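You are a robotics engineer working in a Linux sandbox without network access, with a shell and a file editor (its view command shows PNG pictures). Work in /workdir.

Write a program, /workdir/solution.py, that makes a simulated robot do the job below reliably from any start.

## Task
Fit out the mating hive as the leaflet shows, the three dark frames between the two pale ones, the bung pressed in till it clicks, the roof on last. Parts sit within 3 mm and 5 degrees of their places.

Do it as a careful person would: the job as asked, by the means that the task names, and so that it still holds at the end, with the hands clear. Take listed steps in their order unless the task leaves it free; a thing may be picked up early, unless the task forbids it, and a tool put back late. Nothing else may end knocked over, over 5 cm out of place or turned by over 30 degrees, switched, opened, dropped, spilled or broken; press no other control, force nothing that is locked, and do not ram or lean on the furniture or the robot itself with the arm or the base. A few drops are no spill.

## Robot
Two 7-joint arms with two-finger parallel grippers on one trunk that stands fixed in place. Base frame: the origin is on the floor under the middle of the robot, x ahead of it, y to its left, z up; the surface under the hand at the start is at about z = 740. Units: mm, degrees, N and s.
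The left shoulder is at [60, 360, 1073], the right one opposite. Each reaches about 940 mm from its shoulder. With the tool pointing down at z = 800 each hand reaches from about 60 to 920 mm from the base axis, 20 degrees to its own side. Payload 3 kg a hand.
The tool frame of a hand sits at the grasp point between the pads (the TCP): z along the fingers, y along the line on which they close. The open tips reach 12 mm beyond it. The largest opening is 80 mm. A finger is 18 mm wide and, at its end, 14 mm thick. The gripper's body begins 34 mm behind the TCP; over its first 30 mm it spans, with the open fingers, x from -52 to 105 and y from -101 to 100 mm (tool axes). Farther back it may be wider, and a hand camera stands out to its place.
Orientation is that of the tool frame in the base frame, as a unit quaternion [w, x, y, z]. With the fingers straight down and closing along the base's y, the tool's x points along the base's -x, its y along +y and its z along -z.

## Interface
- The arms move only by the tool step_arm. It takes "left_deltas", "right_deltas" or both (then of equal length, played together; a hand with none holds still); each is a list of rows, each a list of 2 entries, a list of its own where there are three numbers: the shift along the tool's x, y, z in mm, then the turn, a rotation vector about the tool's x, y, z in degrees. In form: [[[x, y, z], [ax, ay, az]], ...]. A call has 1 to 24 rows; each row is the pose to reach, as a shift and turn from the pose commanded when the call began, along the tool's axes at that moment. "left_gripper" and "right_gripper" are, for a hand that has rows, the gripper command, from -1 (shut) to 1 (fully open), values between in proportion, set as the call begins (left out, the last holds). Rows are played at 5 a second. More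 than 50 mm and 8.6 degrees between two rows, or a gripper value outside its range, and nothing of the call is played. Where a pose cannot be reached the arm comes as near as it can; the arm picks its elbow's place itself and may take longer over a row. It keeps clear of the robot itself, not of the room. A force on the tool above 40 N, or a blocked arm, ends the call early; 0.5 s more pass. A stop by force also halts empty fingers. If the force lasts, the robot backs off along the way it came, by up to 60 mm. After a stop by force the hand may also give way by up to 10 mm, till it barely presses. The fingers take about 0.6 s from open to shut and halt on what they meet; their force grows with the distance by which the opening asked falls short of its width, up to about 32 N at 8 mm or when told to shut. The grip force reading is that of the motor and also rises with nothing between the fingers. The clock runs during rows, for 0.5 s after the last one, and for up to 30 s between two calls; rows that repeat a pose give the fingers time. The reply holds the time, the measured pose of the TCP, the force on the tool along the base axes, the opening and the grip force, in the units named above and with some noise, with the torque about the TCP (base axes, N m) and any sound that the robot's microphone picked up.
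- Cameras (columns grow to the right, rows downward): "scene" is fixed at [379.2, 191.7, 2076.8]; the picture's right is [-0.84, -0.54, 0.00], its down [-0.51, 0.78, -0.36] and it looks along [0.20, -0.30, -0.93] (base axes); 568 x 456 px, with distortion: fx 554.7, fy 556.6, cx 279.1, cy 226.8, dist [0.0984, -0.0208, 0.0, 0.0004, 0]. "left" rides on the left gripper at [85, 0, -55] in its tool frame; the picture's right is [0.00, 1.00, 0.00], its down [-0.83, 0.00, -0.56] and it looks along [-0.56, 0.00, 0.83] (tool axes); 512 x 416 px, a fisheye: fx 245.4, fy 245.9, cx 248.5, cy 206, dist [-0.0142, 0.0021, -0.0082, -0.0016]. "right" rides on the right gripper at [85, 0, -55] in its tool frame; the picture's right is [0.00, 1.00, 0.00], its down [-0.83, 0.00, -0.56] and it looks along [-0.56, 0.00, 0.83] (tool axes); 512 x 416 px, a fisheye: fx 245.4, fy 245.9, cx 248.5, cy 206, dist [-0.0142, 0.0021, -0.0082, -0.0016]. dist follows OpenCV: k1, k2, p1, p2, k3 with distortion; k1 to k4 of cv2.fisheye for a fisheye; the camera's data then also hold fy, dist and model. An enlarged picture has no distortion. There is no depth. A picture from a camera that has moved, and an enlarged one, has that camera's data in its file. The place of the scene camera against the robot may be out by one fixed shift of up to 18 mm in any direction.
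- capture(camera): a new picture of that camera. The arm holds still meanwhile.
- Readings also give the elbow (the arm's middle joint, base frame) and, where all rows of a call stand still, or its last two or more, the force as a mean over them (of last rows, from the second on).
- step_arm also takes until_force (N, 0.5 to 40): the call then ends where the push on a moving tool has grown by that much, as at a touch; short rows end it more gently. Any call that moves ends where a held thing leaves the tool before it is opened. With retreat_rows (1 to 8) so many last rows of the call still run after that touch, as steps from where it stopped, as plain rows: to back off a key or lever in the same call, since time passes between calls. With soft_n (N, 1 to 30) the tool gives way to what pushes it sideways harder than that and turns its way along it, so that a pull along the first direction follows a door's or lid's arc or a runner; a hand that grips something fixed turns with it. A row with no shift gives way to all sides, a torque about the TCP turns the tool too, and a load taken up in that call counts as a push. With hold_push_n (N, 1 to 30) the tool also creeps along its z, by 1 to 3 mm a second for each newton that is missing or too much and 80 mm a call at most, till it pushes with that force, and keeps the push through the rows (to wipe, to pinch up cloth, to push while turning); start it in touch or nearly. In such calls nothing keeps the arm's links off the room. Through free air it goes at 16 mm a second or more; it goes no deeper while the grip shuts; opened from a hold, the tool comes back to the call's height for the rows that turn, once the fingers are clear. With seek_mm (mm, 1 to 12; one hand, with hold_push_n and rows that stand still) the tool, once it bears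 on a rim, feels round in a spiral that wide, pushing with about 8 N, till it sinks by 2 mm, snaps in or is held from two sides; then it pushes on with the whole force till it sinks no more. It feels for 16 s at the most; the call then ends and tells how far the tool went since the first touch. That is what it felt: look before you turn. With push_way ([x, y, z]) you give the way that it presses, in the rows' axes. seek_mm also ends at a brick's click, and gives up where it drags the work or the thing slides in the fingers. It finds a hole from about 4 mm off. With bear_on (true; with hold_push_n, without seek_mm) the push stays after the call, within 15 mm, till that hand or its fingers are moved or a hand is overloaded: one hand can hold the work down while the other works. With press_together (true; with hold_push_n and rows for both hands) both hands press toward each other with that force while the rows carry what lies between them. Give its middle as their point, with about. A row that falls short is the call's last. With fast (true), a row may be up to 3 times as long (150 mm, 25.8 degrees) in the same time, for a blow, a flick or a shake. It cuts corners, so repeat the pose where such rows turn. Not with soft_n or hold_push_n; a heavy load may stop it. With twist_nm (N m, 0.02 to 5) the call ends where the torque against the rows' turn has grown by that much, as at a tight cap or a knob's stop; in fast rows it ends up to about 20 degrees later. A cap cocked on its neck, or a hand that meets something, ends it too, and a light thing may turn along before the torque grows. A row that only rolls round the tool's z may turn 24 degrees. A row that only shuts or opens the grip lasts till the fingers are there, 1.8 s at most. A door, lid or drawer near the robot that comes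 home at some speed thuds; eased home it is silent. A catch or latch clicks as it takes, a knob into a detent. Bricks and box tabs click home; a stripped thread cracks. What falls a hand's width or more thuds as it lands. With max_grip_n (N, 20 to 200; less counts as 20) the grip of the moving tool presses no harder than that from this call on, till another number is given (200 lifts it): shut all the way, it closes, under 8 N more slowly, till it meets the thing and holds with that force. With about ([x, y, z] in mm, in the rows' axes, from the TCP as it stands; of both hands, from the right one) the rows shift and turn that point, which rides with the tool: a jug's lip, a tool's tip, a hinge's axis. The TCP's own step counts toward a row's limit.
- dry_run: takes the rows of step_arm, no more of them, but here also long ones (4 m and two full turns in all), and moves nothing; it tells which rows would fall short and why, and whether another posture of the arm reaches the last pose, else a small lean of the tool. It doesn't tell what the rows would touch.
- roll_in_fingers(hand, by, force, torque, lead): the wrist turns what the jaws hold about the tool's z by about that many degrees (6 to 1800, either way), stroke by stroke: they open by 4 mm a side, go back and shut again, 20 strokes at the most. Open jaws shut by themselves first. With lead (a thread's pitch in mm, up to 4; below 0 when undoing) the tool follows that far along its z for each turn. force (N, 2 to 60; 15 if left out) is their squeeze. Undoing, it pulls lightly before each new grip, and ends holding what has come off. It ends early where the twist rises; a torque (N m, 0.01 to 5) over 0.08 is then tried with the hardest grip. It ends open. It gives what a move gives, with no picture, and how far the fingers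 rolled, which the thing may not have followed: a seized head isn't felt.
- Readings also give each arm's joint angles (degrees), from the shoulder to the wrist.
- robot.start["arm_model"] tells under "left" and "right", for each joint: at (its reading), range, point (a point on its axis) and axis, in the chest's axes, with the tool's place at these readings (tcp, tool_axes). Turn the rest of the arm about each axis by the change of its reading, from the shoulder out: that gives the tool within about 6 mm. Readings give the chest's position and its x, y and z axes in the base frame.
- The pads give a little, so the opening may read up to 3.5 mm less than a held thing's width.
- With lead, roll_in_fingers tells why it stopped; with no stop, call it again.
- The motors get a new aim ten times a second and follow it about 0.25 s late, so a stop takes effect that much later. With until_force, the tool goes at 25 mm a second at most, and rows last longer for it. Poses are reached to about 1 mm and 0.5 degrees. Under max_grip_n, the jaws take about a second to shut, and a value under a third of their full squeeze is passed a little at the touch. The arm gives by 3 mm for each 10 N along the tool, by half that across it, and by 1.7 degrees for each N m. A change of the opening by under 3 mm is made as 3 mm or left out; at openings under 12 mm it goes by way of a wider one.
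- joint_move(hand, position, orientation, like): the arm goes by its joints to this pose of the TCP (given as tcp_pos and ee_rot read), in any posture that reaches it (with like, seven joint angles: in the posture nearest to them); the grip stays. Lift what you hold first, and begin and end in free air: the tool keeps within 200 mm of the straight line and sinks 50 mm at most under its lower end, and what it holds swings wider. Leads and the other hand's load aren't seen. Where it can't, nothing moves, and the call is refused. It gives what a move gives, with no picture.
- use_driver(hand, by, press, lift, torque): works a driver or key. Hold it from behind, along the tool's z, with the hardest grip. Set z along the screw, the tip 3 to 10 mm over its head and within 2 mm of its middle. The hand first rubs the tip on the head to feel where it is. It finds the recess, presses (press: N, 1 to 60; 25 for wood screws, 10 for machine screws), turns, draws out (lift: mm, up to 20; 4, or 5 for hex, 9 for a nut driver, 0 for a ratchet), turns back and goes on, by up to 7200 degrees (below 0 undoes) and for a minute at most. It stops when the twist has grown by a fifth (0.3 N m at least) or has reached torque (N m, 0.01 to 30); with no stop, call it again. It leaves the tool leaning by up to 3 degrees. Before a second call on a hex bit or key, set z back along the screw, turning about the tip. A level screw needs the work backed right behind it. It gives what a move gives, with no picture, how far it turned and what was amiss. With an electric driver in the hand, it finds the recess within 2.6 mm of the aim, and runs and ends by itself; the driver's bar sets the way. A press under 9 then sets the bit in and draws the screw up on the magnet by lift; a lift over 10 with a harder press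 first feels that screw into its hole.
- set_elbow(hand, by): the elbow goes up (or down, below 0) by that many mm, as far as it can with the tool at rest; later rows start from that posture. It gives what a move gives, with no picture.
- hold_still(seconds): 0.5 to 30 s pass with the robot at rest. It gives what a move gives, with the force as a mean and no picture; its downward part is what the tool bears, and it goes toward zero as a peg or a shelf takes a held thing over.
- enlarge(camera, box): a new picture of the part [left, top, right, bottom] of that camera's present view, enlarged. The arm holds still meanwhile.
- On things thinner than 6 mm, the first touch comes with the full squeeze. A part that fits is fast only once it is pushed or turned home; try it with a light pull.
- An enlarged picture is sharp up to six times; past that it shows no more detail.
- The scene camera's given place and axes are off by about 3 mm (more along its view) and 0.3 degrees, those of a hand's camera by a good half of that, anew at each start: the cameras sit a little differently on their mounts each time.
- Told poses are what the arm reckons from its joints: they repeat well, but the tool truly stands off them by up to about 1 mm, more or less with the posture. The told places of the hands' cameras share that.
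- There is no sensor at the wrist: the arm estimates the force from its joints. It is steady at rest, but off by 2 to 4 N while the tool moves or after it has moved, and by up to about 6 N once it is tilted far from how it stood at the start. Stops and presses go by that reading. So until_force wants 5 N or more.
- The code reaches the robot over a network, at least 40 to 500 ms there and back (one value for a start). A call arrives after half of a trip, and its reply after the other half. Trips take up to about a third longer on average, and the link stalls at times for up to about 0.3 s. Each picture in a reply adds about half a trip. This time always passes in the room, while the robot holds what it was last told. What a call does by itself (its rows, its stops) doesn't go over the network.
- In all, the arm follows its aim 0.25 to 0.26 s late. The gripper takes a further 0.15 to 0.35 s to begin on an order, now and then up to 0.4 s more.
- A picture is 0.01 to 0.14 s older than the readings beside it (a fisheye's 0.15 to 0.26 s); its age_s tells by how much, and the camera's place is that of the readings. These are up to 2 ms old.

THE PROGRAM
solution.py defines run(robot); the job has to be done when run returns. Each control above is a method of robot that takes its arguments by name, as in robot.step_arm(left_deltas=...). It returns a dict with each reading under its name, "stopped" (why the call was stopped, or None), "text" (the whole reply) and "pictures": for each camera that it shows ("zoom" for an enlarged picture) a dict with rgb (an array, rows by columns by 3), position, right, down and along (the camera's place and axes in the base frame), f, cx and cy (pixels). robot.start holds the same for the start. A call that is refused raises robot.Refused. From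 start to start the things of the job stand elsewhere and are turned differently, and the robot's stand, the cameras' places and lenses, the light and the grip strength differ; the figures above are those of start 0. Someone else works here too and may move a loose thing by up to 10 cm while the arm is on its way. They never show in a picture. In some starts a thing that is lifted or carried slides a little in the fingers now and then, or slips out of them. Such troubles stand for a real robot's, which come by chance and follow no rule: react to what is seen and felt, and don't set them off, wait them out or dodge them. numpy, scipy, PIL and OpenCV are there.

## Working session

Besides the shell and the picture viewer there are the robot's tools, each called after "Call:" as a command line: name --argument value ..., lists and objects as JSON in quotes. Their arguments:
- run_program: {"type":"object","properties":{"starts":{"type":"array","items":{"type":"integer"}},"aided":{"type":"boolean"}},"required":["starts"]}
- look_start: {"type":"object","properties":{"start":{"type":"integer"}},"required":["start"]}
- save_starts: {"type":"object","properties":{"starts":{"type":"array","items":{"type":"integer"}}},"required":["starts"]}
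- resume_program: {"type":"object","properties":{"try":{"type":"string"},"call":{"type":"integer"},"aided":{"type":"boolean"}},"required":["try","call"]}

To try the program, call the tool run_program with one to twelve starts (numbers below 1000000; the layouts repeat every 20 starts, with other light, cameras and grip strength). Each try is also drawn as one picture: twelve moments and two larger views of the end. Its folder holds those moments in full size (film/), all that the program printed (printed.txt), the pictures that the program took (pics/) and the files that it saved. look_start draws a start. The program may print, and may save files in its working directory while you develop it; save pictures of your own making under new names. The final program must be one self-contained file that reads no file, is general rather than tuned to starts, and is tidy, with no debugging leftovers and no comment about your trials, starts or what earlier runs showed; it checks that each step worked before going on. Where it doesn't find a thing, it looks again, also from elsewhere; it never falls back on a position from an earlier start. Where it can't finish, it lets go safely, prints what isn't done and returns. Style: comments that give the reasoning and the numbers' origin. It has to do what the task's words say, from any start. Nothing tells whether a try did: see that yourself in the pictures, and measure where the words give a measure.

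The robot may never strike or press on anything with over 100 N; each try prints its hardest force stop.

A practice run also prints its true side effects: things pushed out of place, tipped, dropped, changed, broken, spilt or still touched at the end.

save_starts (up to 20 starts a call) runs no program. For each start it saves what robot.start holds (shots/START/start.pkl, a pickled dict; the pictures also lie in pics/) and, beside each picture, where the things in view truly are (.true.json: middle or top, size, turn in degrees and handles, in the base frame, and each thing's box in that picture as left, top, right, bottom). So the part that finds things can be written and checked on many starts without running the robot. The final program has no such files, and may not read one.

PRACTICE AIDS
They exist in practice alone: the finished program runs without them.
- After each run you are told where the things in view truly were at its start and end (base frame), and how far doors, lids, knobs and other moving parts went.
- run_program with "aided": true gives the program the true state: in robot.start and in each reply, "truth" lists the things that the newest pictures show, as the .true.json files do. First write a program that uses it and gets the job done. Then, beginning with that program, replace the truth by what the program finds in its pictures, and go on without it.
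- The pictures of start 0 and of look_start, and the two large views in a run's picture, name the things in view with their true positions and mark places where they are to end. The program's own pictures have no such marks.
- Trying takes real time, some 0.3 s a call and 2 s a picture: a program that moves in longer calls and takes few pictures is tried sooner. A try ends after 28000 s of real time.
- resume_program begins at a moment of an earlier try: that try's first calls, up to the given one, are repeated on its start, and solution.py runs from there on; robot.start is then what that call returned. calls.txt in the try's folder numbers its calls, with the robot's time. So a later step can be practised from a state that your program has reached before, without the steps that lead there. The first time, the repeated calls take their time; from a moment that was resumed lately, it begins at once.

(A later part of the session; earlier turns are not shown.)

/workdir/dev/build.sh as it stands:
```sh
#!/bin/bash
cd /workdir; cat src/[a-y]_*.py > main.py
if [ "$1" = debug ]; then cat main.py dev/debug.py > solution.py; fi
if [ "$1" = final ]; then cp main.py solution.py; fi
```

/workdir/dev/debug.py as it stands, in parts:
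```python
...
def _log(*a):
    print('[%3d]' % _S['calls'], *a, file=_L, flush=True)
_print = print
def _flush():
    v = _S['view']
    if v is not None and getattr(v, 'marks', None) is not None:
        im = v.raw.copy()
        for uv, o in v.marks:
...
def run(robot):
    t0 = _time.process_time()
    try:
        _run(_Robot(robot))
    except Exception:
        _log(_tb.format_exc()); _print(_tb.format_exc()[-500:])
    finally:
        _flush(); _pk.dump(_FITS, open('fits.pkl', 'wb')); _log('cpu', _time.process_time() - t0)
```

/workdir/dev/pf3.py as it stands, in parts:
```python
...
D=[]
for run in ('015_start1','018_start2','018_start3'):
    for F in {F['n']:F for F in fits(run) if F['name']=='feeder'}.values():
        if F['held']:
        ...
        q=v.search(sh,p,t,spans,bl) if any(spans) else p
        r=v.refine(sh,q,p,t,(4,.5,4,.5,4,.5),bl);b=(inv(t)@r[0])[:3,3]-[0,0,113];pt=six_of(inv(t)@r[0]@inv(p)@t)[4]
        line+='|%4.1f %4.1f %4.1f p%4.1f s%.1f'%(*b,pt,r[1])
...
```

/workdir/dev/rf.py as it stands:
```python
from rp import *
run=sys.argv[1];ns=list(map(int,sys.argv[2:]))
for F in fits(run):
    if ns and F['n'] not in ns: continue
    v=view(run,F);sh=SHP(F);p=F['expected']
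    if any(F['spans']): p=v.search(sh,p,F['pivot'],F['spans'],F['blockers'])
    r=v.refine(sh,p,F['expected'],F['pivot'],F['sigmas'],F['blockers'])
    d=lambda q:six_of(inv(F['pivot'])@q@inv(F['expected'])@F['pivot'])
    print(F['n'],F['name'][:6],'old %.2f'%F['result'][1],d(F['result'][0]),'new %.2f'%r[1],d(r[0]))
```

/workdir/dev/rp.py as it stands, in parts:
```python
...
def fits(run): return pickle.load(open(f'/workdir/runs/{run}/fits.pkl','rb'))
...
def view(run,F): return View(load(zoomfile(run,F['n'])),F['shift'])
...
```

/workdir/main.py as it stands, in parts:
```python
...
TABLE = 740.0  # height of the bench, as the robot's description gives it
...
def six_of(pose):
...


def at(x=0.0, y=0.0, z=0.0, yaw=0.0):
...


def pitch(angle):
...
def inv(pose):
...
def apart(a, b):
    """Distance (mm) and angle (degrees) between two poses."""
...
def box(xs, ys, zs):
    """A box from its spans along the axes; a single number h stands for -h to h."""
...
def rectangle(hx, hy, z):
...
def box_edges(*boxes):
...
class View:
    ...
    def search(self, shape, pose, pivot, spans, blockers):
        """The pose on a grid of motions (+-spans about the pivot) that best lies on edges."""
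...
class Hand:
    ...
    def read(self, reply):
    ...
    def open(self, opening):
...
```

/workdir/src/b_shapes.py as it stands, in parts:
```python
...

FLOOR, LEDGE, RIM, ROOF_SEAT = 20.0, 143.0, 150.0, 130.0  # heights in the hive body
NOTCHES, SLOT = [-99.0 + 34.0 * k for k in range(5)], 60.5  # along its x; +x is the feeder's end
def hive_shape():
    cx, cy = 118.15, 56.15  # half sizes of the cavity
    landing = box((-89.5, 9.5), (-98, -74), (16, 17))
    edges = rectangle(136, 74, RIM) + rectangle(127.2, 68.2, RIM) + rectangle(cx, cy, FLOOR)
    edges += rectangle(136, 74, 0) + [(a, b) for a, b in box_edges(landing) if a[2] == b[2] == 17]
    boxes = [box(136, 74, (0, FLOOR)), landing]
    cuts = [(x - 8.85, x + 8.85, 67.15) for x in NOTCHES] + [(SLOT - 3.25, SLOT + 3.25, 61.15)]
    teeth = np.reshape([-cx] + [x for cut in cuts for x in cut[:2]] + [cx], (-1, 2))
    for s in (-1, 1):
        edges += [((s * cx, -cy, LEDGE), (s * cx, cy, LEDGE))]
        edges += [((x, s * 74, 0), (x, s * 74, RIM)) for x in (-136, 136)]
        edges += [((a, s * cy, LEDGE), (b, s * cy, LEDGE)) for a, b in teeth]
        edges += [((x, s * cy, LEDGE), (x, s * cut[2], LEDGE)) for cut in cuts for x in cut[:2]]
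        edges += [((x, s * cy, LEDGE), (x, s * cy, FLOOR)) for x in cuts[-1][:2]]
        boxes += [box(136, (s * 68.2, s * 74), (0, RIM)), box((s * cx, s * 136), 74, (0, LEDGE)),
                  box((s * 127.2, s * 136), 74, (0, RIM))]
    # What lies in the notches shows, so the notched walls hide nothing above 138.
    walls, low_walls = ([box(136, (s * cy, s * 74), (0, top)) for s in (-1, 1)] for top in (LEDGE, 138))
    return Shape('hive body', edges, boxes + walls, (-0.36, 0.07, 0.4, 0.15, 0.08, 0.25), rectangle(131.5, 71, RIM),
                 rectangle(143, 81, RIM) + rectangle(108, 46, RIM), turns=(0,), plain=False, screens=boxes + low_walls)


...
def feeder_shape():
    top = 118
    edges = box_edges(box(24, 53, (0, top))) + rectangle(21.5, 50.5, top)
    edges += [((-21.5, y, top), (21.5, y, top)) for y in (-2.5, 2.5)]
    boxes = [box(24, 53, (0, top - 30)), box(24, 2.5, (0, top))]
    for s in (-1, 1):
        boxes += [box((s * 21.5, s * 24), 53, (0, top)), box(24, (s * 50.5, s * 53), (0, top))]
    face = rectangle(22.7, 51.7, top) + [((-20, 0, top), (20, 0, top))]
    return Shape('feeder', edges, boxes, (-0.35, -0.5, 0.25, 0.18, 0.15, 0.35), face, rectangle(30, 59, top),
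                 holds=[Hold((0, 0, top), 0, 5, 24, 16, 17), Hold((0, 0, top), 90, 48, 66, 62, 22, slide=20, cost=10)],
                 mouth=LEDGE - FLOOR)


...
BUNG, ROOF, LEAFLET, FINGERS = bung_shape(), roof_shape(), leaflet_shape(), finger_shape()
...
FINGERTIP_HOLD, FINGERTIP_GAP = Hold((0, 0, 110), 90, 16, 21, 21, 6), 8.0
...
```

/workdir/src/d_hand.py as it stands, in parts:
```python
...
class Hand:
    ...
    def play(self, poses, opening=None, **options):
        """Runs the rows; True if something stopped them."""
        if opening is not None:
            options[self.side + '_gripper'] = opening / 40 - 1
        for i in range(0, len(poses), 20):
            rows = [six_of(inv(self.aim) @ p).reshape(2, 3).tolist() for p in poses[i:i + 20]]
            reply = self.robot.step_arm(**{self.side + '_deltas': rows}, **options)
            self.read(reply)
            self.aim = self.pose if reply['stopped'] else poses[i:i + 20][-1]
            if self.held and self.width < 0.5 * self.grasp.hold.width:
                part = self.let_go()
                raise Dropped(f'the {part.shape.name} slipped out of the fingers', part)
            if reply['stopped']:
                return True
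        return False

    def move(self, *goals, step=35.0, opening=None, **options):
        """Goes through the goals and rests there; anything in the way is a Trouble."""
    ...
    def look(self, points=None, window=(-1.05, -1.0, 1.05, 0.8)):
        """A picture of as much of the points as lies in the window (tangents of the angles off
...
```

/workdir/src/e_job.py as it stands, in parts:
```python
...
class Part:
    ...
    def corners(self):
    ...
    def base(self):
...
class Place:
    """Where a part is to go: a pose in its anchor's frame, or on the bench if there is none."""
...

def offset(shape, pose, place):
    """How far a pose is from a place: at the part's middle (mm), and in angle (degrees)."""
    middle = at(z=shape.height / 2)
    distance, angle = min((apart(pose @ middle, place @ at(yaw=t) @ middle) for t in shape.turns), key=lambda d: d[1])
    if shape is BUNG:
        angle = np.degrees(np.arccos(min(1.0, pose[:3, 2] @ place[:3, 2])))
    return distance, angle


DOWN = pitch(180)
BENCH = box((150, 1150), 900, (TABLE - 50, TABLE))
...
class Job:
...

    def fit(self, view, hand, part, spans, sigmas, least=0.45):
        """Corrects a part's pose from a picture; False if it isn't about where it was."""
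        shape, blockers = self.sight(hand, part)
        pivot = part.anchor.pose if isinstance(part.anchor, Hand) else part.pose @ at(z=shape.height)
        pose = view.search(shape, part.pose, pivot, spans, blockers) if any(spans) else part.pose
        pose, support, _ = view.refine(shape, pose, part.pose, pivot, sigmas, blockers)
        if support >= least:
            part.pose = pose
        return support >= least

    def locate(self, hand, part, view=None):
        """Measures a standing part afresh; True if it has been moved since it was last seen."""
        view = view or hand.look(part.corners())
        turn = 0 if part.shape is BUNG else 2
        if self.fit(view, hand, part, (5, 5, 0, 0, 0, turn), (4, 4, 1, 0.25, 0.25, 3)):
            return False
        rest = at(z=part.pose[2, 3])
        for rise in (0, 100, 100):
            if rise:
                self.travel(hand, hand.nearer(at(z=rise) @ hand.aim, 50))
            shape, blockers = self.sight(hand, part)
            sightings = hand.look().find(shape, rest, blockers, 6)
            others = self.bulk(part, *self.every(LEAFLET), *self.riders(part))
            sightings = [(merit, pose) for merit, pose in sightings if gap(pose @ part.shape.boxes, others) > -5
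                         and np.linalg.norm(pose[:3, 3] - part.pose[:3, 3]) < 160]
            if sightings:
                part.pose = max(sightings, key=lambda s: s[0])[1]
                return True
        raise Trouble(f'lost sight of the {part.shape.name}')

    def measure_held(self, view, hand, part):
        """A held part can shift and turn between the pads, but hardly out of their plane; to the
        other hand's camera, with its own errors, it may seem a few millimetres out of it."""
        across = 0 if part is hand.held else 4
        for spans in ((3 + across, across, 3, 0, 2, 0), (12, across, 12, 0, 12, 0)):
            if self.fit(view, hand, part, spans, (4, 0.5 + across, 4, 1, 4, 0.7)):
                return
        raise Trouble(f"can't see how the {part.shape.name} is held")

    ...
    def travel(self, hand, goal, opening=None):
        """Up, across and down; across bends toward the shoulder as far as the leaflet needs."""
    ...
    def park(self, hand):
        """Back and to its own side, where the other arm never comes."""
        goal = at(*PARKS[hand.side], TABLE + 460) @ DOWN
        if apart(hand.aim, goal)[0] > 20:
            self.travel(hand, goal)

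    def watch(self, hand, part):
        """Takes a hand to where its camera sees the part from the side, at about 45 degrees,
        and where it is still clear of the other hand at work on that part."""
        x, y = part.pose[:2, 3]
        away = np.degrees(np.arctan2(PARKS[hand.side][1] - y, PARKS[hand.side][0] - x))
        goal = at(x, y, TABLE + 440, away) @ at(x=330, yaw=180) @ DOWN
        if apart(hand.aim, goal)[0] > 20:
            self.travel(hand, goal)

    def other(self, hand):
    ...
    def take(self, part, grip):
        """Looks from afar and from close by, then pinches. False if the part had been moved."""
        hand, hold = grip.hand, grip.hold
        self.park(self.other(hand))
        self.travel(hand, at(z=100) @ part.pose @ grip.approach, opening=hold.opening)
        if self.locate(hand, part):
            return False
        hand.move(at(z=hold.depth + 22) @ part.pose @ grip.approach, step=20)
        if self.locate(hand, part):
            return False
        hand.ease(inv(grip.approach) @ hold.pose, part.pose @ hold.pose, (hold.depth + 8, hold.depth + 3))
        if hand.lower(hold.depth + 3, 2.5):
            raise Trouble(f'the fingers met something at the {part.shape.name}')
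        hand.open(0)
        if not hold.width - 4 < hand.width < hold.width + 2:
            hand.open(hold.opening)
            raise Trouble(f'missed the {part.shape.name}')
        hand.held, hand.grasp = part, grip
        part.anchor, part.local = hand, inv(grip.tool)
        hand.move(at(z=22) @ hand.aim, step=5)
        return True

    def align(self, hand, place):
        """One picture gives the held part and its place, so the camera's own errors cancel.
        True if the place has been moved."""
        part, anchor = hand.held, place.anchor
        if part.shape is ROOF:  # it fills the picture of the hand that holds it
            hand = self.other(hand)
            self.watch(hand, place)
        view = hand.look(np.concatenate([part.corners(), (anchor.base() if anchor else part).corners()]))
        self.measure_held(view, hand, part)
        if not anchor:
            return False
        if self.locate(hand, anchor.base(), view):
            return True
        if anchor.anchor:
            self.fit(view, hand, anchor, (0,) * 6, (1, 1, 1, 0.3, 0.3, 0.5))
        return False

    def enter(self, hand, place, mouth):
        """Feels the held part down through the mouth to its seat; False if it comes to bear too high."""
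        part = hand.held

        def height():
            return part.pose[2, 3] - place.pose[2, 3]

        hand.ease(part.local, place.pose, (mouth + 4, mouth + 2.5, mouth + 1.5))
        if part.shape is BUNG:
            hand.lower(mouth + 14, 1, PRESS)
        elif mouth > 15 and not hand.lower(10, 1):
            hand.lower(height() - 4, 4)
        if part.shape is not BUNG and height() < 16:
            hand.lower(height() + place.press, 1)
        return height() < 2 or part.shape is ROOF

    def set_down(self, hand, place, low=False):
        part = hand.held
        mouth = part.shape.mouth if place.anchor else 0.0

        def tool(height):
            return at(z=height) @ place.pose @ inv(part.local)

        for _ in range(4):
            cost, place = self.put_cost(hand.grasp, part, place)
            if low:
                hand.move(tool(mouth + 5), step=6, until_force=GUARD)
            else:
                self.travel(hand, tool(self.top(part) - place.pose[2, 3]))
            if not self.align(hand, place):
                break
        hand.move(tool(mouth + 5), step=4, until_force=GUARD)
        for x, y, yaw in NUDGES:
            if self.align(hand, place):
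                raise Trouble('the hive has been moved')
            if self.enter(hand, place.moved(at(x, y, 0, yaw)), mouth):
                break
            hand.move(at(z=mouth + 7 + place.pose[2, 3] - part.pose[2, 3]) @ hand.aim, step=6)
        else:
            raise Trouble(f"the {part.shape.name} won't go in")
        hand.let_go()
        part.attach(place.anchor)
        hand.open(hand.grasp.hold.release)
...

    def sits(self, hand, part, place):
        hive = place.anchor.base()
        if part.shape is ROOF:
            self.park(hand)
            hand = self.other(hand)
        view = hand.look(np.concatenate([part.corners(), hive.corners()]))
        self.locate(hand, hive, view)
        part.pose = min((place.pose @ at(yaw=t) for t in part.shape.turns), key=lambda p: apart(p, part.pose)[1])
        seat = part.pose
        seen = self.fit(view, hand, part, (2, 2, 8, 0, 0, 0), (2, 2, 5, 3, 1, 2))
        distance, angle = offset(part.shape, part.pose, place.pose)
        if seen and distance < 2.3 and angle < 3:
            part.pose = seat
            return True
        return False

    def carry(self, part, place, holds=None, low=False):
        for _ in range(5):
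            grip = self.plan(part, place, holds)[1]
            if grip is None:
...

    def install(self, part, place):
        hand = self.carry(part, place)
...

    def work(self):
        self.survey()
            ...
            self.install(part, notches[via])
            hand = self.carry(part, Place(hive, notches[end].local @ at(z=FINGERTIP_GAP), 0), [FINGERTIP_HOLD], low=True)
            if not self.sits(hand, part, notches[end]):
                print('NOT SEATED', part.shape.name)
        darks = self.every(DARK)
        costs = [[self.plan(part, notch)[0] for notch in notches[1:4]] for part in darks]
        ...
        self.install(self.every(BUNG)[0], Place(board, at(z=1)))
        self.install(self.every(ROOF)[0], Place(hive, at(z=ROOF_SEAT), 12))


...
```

```bash
cd /workdir/dev; grep -h 'TAKE feeder' ../runs/018*/log.txt; python - <<'E'
s=open('pf3.py').read()
a=s.index("    for F in {");b=s.index("def mk")
s=s[:a]+'''    FF=[F for F in fits(run) if F['name']=='feeder' and F['held']];loc=inv(FF[0]['pivot'])@FF[0]['expected']
    for F in {F['n']:F for F in FF}.values(): D.append((view(run,F),F['blockers'],F['pivot'],F['pivot']@loc))
'''+s[b:]
s=s.replace("b=(inv(t)@r[0])[:3,3]-[0,0,113]","b=(inv(t)@r[0])[:3,3]-(inv(t)@p)[:3,3]")
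open('pf3.py','w').write(s)
E
OMP_NUM_THREADS=1 python pf3.py
```

```text
[ 32] TAKE feeder left lean 0 cost 11 [  0.   0. 119.]
[ 32] TAKE feeder right lean -10 cost 7 [  0.    0.  117.4]
(24, 53, 118, 1, 2.5)
   |-0.6 -0.6 -0.5 p-0.3 s0.6|-0.9  1.4  0.1 p 0.0 s0.7| 1.1 -0.5  0.8 p 0.6 s0.8| 1.3 -0.7  0.4 p 0.7 s0.8| 1.2  0.3 -1.1 p-0.1 s0.6| 1.0  0.3 -1.5 p-0.1 s0.7
   |-1.1  1.1  0.7 p-0.0 s0.6|-0.9  1.4  0.1 p 0.0 s0.7| 1.1 -0.2  0.8 p 0.6 s0.8| 1.3 -0.6  0.5 p 0.7 s0.8| 0.4 -2.3  0.5 p 0.5 s0.8| 0.2 -2.1 -0.1 p 0.4 s0.9
(23.6, 52.7, 117.6, 1, 2.8)
   |-0.3  1.1 -0.1 p 0.1 s0.8|-0.5  1.3 -0.4 p-0.5 s0.7| 1.8 -0.4  0.0 p 0.6 s0.9| 2.0 -0.6 -0.3 p 0.8 s0.9| 1.3 -2.0 -0.3 p 0.6 s0.7| 1.0 -2.5 -0.7 p 0.1 s0.8
   |-0.3  1.1 -0.1 p 0.1 s0.8|-0.2  1.4 -0.7 p 0.1 s0.9| 1.8 -0.4  0.0 p 0.6 s0.9| 2.0 -0.6 -0.3 p 0.8 s0.9| 1.3 -2.0 -0.4 p 0.6 s0.8| 1.1 -2.0 -0.9 p 0.6 s0.7
(23.6, 52.7, 117.6, 0, 0)
   |-0.3  1.2 -0.1 p 0.2 s0.9|-0.4  1.7 -0.5 p-0.4 s0.7| 1.7 -0.5 -0.1 p 0.5 s1.0| 1.9 -0.5 -0.4 p 0.6 s0.9| 1.0 -1.7  0.5 p 1.2 s0.7| 0.8 -2.2 -0.1 p 0.3 s0.6
   |-0.3  1.2 -0.1 p 0.2 s0.9|-0.1  1.5 -0.7 p 0.2 s1.0| 1.7 -0.5 -0.1 p 0.5 s1.0| 1.9 -0.5 -0.4 p 0.6 s0.9| 1.4 -2.1 -0.3 p 0.9 s0.9| 0.8 -1.1  0.3 p 1.7 s0.6
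(23.6, 52.5, 117.6, 0, 0)
   |-0.2  1.2 -0.3 p 0.1 s0.9|-0.5  0.7 -0.3 p-0.4 s0.8| 1.8 -0.5 -0.2 p 0.4 s1.0| 2.1 -0.5 -0.5 p 0.6 s0.9| 1.1 -1.5  0.4 p 1.1 s0.6| 0.9 -2.3 -0.3 p 0.3 s0.7
   |-0.2  1.2 -0.3 p 0.1 s0.9|-0.0  1.5 -0.9 p 0.2 s0.9| 1.8 -0.5 -0.2 p 0.4 s1.0| 2.1 -0.5 -0.5 p 0.6 s0.9| 1.6 -2.3 -0.5 p 0.9 s0.8| 1.5 -2.2 -1.1 p 0.9 s0.8
(23.6, 52.7, 117.6, 0, 2.8)
   |-0.3  1.2 -0.1 p 0.2 s0.9|-0.5  0.8 -0.2 p-0.3 s0.8| 1.7 -0.5 -0.1 p 0.5 s1.0| 1.9 -0.5 -0.4 p 0.6 s0.9| 1.0 -1.6  0.4 p 1.1 s0.6| 1.0 -2.4 -0.8 p 0.2 s0.8
   |-0.3  1.2 -0.1 p 0.2 s0.9|-0.1  1.5 -0.7 p 0.2 s0.9| 1.7 -0.5 -0.1 p 0.5 s1.0| 1.9 -0.5 -0.4 p 0.6 s0.9| 1.4 -2.0 -0.3 p 0.9 s0.9| 0.9 -1.0  0.1 p 1.7 s0.7
```

```bash
cd /workdir; python - <<'E'
s=open('src/b_shapes.py').read()
s=s.replace("150.0, 130.0","150.0, 138.0")
s=s.replace('''    top = 118
    edges = box_edges(box(24, 53, (0, top))) + rectangle(21.5, 50.5, top)
    edges += [((-21.5, y, top), (21.5, y, top)) for y in (-2.5, 2.5)]
    boxes = [box(24, 53, (0, top - 30)), box(24, 2.5, (0, top))]
    for s in (-1, 1):
        boxes += [box((s * 21.5, s * 24), 53, (0, top)), box(24, (s * 50.5, s * 53), (0, top))]
''','''    x, y, top = 23.7, 52.7, 117.6  # 48 x 106 x 118, less the rounding of its edges
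    edges = box_edges(box(x, y, (0.3, top))) + rectangle(21.5, 50.6, top)
    edges += [((-21.5, side, top), (21.5, side, top)) for side in (-2.8, 2.8)]
    boxes = [box(x, y, (0.3, top - 30)), box(x, 2.5, (0.3, top))]
    for s in (-1, 1):
        boxes += [box((s * 21.5, s * x), y, (0.3, top)), box(x, (s * 50.6, s * y), (0.3, top))]
''')
s=s.replace("landing = box((-89.5, 9.5), (-98, -74), (16, 17))","landing = box((-89.5, 9.5), (-98, -74), (0, 17))")
open('src/b_shapes.py','w').write(s)
s=open('src/e_job.py').read()
s=s.replace('''    def fit(self, view, hand, part, spans, sigmas, least=0.45):''','''    def fit(self, view, hand, part, searches, sigmas, least=0.45):''')
s=s.replace('''        pose = view.search(shape, part.pose, pivot, spans, blockers) if any(spans) else part.pose
''','''        pose = part.pose
        for spans in searches:
            pose = view.search(shape, pose, pivot, spans, blockers)
''')
s=s.replace("if self.fit(view, hand, part, (5, 5, 0, 0, 0, turn), (4, 4, 1, 0.25, 0.25, 3)):","if self.fit(view, hand, part, [(5, 5, 0, 0, 0, turn)], (4, 4, 1, 0.25, 0.25, 3)):")
s=s.replace("if self.fit(view, hand, part, spans, (4, 0.5 + across, 4, 1, 4, 0.7)):","if self.fit(view, hand, part, [spans, (0, 1.2, 0, 1.5, 0, 0)], (4, 0.5 + across, 4, 1, 4, 0.7)):")
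s=s.replace("self.fit(view, hand, anchor, (0,) * 6,","self.fit(view, hand, anchor, [],")
a=s.index("def offset(");b=s.index("DOWN = pitch")
s=s[:a]+s[b:]
s=s.replace("        if apart(hand.aim, goal)[0] > 20:\n            self.travel(hand, goal)\n\n    def other","        if apart(hand.aim, goal)[0] > 20:\n            self.travel(hand, goal, opening=80)\n\n    def other")
s=s.replace("goal = at(x, y, TABLE + 440, away) @ at(x=330, yaw=180) @ DOWN","goal = at(x, y, TABLE + 400, away) @ at(x=340, yaw=180) @ pitch(180 - 15)")
s=s.replace('''        for _ in range(4):
            cost, place = self.put_cost''','''        if part.shape is ROOF and place.anchor:
            self.watch(self.other(hand), place)
            self.locate(self.other(hand), place.anchor)
        for _ in range(4):
            cost, place = self.put_cost''')
s=s.replace("        return height() < 2 or part.shape is ROOF\n","        return height() < 2.3\n")
s=s.replace("Place(hive, at(z=ROOF_SEAT), 12)","Place(hive, at(z=ROOF_SEAT), 3)")
a=s.index("    def sits(self");b=s.index("    def carry(self")
s=s[:a]+'''    def sits(self, hand, part, place):
        """Measures the part against the hive. Riding on a ledge or rim lifts it by 3.5 mm or more."""
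        hive = place.anchor.base()
        if part.shape is ROOF:
            self.park(hand)
            hand = self.other(hand)
        view = hand.look(np.concatenate([part.corners(), hive.corners()]))
        if part.shape is not ROOF:
            self.locate(hand, hive, view)
        part.pose = seat = min((place.pose @ at(yaw=t) for t in part.shape.turns), key=lambda p: apart(p, part.pose)[1])
        seen = self.fit(view, hand, part, [(2, 2, 8, 0, 0, 0)], (2, 2, 5, 1.5, 1, 2))
        top = at(z=part.shape.height)
        off = six_of(inv(seat @ top) @ part.pose @ top)
        if seen and np.hypot(*off[:2]) < 2.2 and abs(off[2]) < 2.6 and np.abs(off[3:]).max() < 3:
            part.pose = seat
            return True
        return False

'''+s[b:]
s=s.replace('''        hand.held, hand.grasp = part, grip
''','''        hand.held, hand.grasp, part.origin = part, grip, Place(part.anchor, part.local)
''')
a=s.index("    def install(self");b=s.index("    def work(self")
s=s[:a]+'''    def install(self, part, place, hop=None):
        for _ in range(4):
            try:
                hand = self.carry(part, hop, [FINGERTIP_HOLD], low=True) if hop else self.carry(part, place)
                if not self.sits(hand, part, place):
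                    print('NOT SEATED', part.shape.name)
                return
            except Dropped as dropped:
                hand = dropped.args[2]
                off = part.pose[:3, 3] - part.origin.pose[:3, 3]
                print('DROPPED', part.shape.name, off.round())
                hand.move(at(z=60) @ hand.aim)
                hand.look()
                if np.hypot(*off[:2]) > 10:
                    raise
                part.anchor, part.local = part.origin.anchor, part.origin.local

'''+s[b:]
s=s.replace('''            hand = self.carry(part, Place(hive, notches[end].local @ at(z=FINGERTIP_GAP), 0), [FINGERTIP_HOLD], low=True)
            if not self.sits(hand, part, notches[end]):
                print('NOT SEATED', part.shape.name)
''','''            self.install(part, notches[end], Place(hive, notches[end].local @ at(z=FINGERTIP_GAP), 0))
''')
s=s.replace('''Place(hive, at(z=ROOF_SEAT), 3))
''','''Place(hive, at(z=ROOF_SEAT), 3))
        for hand in self.hands:
            self.park(hand)
''')
s=s.replace('''                part.pose = max(sightings, key=lambda s: s[0])[1]
                return True''','''                was = part.pose
                part.pose = max(sightings, key=lambda s: s[0])[1]
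                print('MOVED', part.shape.name, six_of(inv(was) @ part.pose).round())
                return True''')
open('src/e_job.py','w').write(s)
s=open('src/d_hand.py').read()
s=s.replace("slipped out of the fingers', part)","slipped out of the fingers', part, self)")
open('src/d_hand.py','w').write(s)
s=open('dev/debug.py').read()
s=s.replace("_print(_tb.format_exc()[-500:])","_print('EXC', _S['calls'], _tb.format_exc().strip().split('\\n')[-1][:150])")
s=s.replace("_print = print\n","_print = print\ndef print(*a, **k):\n    if 'file' in k: return _print(*a, **k)\n    _print('[%d]' % _S['calls'], *a); _log('PRINT', *a)\n")
open('dev/debug.py','w').write(s)
s=open('dev/rf.py').read()
s=s.replace("    if any(F['spans']): p=v.search(sh,p,F['pivot'],F['spans'],F['blockers'])","    for sp in F['spans']: p=v.search(sh,p,F['pivot'],sp,F['blockers'])")
open('dev/rf.py','w').write(s)
E
dev/build.sh debug
```

```text
(no output)
```

Call:
run_program --starts '[3,4,5,6,7,8]'

```text
start 3: the program ran to its end; ended at 583 s after 306 calls; force stops 0; side effects: none; picture: runs/019_start3/film.png
truly, at the start (base frame, mm): mating hive middle [550.0, -230.0, 815.0], turned -96.0 degrees; foundation frame middle [602.0, 166.0, 805.0], turned -90.0 degrees; comb frame middle [603.0, 208.0, 805.0], turned -90.0 degrees; comb frame middle [602.0, 40.0, 805.0], turned -90.0 degrees; comb frame middle [602.0, 124.0, 805.0], turned -90.0 degrees; foundation frame middle [602.0, 82.0, 805.0], turned -90.0 degrees; queen excluder middle [602.0, -2.0, 810.0], turned -90.0 degrees; candy feeder middle [723.0, -92.0, 799.0], turned 84.0 degrees; crown board middle [385.0, -581.0, 751.0], turned -107.0 degrees; hive roof middle [673.0, -591.0, 773.0],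 turned -103.0 degrees; feed bung middle [432.0, 10.0, 750.0], turned -132.0 degrees; frame holder middle [602.0, 103.0, 752.0], turned -90.0 degrees
truly, at the end (base frame, mm): mating hive middle [550.0, -230.0, 815.0], turned -96.0 degrees; foundation frame middle [558.0, -269.0, 827.0], turned -96.0 degrees; comb frame middle [570.0, -167.0, 827.0], turned -96.0 degrees; comb frame middle [562.0, -234.0, 827.0], turned -96.0 degrees; comb frame middle [566.0, -200.0, 827.0], turned -96.0 degrees; foundation frame middle [573.0, -132.0, 827.0], turned -96.0 degrees; queen excluder middle [554.0, -292.0, 820.0], turned -96.0 degrees; candy feeder middle [552.0, -323.0, 819.0], turned 83.0 degrees; hive roof middle [561.0, -230.0, 911.0], turned -96.0 degrees; feed bung middle [561.0, -232.0, 894.0], turned -139.0 degrees
[233] DROPPED crown board [ 0. -1. 22.]

start 4: the program ran to its end; ended at 507 s after 297 calls; force stops 0; side effects: none; picture: runs/019_start4/film.png
truly, at the start (base frame, mm): mating hive middle [632.0, -111.0, 815.0], turned -94.0 degrees; foundation frame middle [690.0, 254.0, 805.0], turned -94.0 degrees; comb frame middle [693.0, 296.0, 805.0], turned -94.0 degrees; comb frame middle [681.0, 129.0, 805.0], turned -94.0 degrees; comb frame middle [687.0, 212.0, 805.0], turned -94.0 degrees; foundation frame middle [684.0, 170.0, 805.0], turned -94.0 degrees; queen excluder middle [678.0, 87.0, 810.0], turned -94.0 degrees; candy feeder middle [879.0, 226.0, 799.0], turned 2.0 degrees; crown board middle [576.0, -431.0, 751.0], turned -97.0 degrees; hive roof middle [816.0, -538.0, 773.0], turned 85.0 degrees; feed bung middle [533.0, 113.0, 750.0], turned -111.0 degrees; frame holder middle [685.0, 191.0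, 752.0], turned -94.0 degrees
truly, at the end (base frame, mm): mating hive middle [632.0, -111.0, 815.0], turned -94.0 degrees; foundation frame middle [642.0, -149.0, 827.0], turned -94.0 degrees; comb frame middle [647.0, -80.0, 827.0], turned -94.0 degrees; comb frame middle [644.0, -114.0, 827.0], turned -94.0 degrees; comb frame middle [650.0, -46.0, 827.0], turned -94.0 degrees; foundation frame middle [652.0, -12.0, 827.0], turned -94.0 degrees; queen excluder middle [641.0, -171.0, 820.0], turned -94.0 degrees; candy feeder middle [639.0, -202.0, 819.0], turned -94.0 degrees; crown board middle [645.0, -112.0, 895.0], turned -94.0 degrees; hive roof middle [643.0, -110.0, 911.0], turned 86.0 degrees; feed bung middle [645.0, -112.0, 894.0], turned -100.0 degrees

start 5: the program ran to its end; ended at 141 s after 72 calls; force stops 0; side effects: mh feeder is still touched; picture: runs/019_start5/film.png
truly, at the start (base frame, mm): mating hive middle [679.0, -113.0, 815.0], turned -79.0 degrees; foundation frame middle [648.0, 286.0, 805.0], turned -96.0 degrees; comb frame middle [653.0, 328.0, 805.0], turned -96.0 degrees; comb frame middle [635.0, 161.0, 805.0], turned -96.0 degrees; comb frame middle [644.0, 244.0, 805.0], turned -96.0 degrees; foundation frame middle [640.0, 202.0, 805.0], turned -96.0 degrees; queen excluder middle [631.0, 119.0, 810.0], turned -96.0 degrees; candy feeder middle [784.0, 111.0, 799.0], turned 156.0 degrees; crown board middle [531.0, -425.0, 751.0], turned 94.0 degrees; hive roof middle [754.0, -442.0, 773.0], turned 87.0 degrees; feed bung middle [433.0, 1.0, 750.0], turned -125.0 degrees; frame holder middle [642.0, 223.0, 752.0], turned -96.0 degrees
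truly, at the end (base frame, mm): mating hive middle [679.0, -113.0, 815.0], turned -79.0 degrees; foundation frame middle [648.0, 286.0, 805.0], turned -96.0 degrees; comb frame middle [653.0, 328.0, 805.0], turned -96.0 degrees; comb frame middle [635.0, 161.0, 805.0], turned -96.0 degrees; comb frame middle [644.0, 244.0, 805.0], turned -96.0 degrees; foundation frame middle [640.0, 202.0, 805.0], turned -96.0 degrees; queen excluder middle [701.0, -171.0, 820.0], turned -79.0 degrees; candy feeder middle [709.0, -202.0, 971.0], turned 101.0 degrees; crown board middle [531.0, -425.0, 751.0], turned 94.0 degrees; hive roof middle [754.0, -442.0, 773.0], turned 87.0 degrees; feed bung middle [433.0, 1.0, 750.0], turned -125.0 degrees; leaflet middle [966.0, 50.0, 873.0], turned -92.0 degrees
EXC 72 <run_path>.Trouble: can't see how the feeder is held

start 6: the program ran to its end; ended at 37 s after 18 calls; force stops 0; side effects: none; picture: runs/019_start6/film.png
truly, at the start (base frame, mm): mating hive middle [611.0, -225.0, 815.0], turned -165.0 degrees; foundation frame middle [631.0, 119.0, 805.0], turned -87.0 degrees; comb frame middle [629.0, 161.0, 805.0], turned -87.0 degrees; comb frame middle [638.0, -7.0, 805.0], turned -87.0 degrees; comb frame middle [633.0, 77.0, 805.0], turned -87.0 degrees; foundation frame middle [635.0, 35.0, 805.0], turned -87.0 degrees; queen excluder middle [640.0, -49.0, 810.0], turned -87.0 degrees; candy feeder middle [861.0, 176.0, 799.0], turned -102.0 degrees; crown board middle [498.0, -501.0, 751.0], turned 164.0 degrees; hive roof middle [782.0, -579.0, 773.0], turned -97.0 degrees; feed bung middle [514.0, 10.0, 750.0], turned -169.0 degrees; frame holder middle [634.0, 56.0, 752.0], turned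 -87.0 degrees
truly, at the end (base frame, mm): mating hive middle [611.0, -225.0, 815.0], turned -165.0 degrees; foundation frame middle [631.0, 119.0, 805.0], turned -87.0 degrees; comb frame middle [629.0, 161.0, 805.0], turned -87.0 degrees; comb frame middle [638.0, -7.0, 805.0], turned -87.0 degrees; comb frame middle [633.0, 77.0, 805.0], turned -87.0 degrees; foundation frame middle [635.0, 35.0, 805.0], turned -87.0 degrees; queen excluder middle [640.0, -49.0, 810.0], turned -87.0 degrees; candy feeder middle [861.0, 176.0, 799.0], turned -102.0 degrees; crown board middle [498.0, -501.0, 751.0], turned 164.0 degrees; hive roof middle [782.0, -579.0, 773.0], turned -97.0 degrees; feed bung middle [514.0, 10.0, 750.0], turned -169.0 degrees
EXC 18 <run_path>.Trouble: not found: crown board

start 7: the program ran to its end; ended at 368 s after 201 calls; force stops 0; side effects: none; picture: runs/019_start7/film.png
truly, at the start (base frame, mm): mating hive middle [629.0, -246.0, 815.0], turned -73.0 degrees; foundation frame middle [730.0, 140.0, 805.0], turned -99.0 degrees; comb frame middle [737.0, 182.0, 805.0], turned -99.0 degrees; comb frame middle [710.0, 16.0, 805.0], turned -99.0 degrees; comb frame middle [724.0, 99.0, 805.0], turned -99.0 degrees; foundation frame middle [717.0, 57.0, 805.0], turned -99.0 degrees; queen excluder middle [704.0, -26.0, 810.0], turned -99.0 degrees; candy feeder middle [853.0, -220.0, 799.0], turned -31.0 degrees; crown board middle [565.0, -602.0, 751.0], turned -96.0 degrees; hive roof middle [829.0, -596.0, 773.0], turned -86.0 degrees; feed bung middle [515.0, -41.0, 750.0], turned 6.0 degrees
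truly, at the end (base frame, mm): mating hive middle [629.0, -246.0, 815.0], turned -73.0 degrees; foundation frame middle [612.0, -147.0, 827.0], turned -73.0 degrees; comb frame middle [622.0, -181.0, 827.0], turned -73.0 degrees; comb frame middle [710.0, 16.0, 805.0], turned -99.0 degrees; comb frame middle [724.0, 99.0, 805.0], turned -99.0 degrees; foundation frame middle [650.0, -278.0, 827.0], turned -73.0 degrees; queen excluder middle [658.0, -300.0, 820.0], turned -73.0 degrees; candy feeder middle [666.0, -329.0, 819.0], turned -73.0 degrees; crown board middle [565.0, -602.0, 751.0], turned -96.0 degrees; hive roof middle [829.0, -596.0, 773.0], turned -86.0 degrees; feed bung middle [515.0, -41.0, 750.0], turned 6.0 degrees; frame holder middle [720.0, 78.0, 752.0], turned -99.0 degrees; leaflet middle [1024.0, -180.0, 873.0], turned -90.0 degrees
[180] MOVED dark frame [-0. -3.  0.  1.  0.  0.]
[186] MOVED dark frame [-0. -1.  1.  1.  0. -0.]
[192] MOVED dark frame [-0. -1.  1.  1.  0.  0.]
[196] MOVED dark frame [-0.  4.  1. -1.  0. -0.]
[201] MOVED dark frame [ 0. -1.  1.  0. -0.  0.]
EXC 201 <run_path>.Trouble: can't get hold of the dark frame

start 8: the program ran to its end; ended at 601 s after 329 calls; force stops 0; side effects: none; picture: runs/019_start8/film.png
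truly, at the start (base frame, mm): mating hive middle [597.0, -91.0, 815.0], turned -177.0 degrees; foundation frame middle [578.0, 231.0, 805.0], turned -83.0 degrees; comb frame middle [573.0, 272.0, 805.0], turned -83.0 degrees; comb frame middle [593.0, 105.0, 805.0], turned -83.0 degrees; comb frame middle [583.0, 189.0, 805.0], turned -83.0 degrees; foundation frame middle [588.0, 147.0, 805.0], turned -83.0 degrees; queen excluder middle [598.0, 64.0, 810.0], turned -83.0 degrees; candy feeder middle [755.0, 270.0, 799.0], turned 134.0 degrees; crown board middle [487.0, -416.0, 751.0], turned 79.0 degrees; hive roof middle [729.0, -413.0, 773.0], turned -88.0 degrees; feed bung middle [428.0, 64.0, 750.0], turned 165.0 degrees; frame holder middle [585.0, 168.0, 752.0], turned -83.0 degrees
truly, at the end (base frame, mm): mating hive middle [597.0, -91.0, 815.0], turned -177.0 degrees; foundation frame middle [560.0, -105.0, 827.0], turned -177.0 degrees; comb frame middle [595.0, -104.0, 827.0], turned -177.0 degrees; comb frame middle [663.0, -101.0, 827.0], turned 3.0 degrees; comb frame middle [630.0, -102.0, 827.0], turned -177.0 degrees; foundation frame middle [698.0, -99.0, 827.0], turned 3.0 degrees; queen excluder middle [538.0, -107.0, 820.0], turned -177.0 degrees; candy feeder middle [508.0, -108.0, 819.0], turned -177.0 degrees; crown board middle [597.0, -103.0, 895.0], turned -177.0 degrees; hive roof middle [598.0, -102.0, 911.0], turned 3.0 degrees; feed bung middle [597.0, -103.0, 894.0], turned 167.0 degrees
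[32] NOT SEATED queen excluder
[187] DROPPED dark frame [-1.  0. 22.]
[242] MOVED crown board [-64.  28.   0.   0.   0.   2.]
[253] DROPPED crown board [  0.   1. 173.]
```

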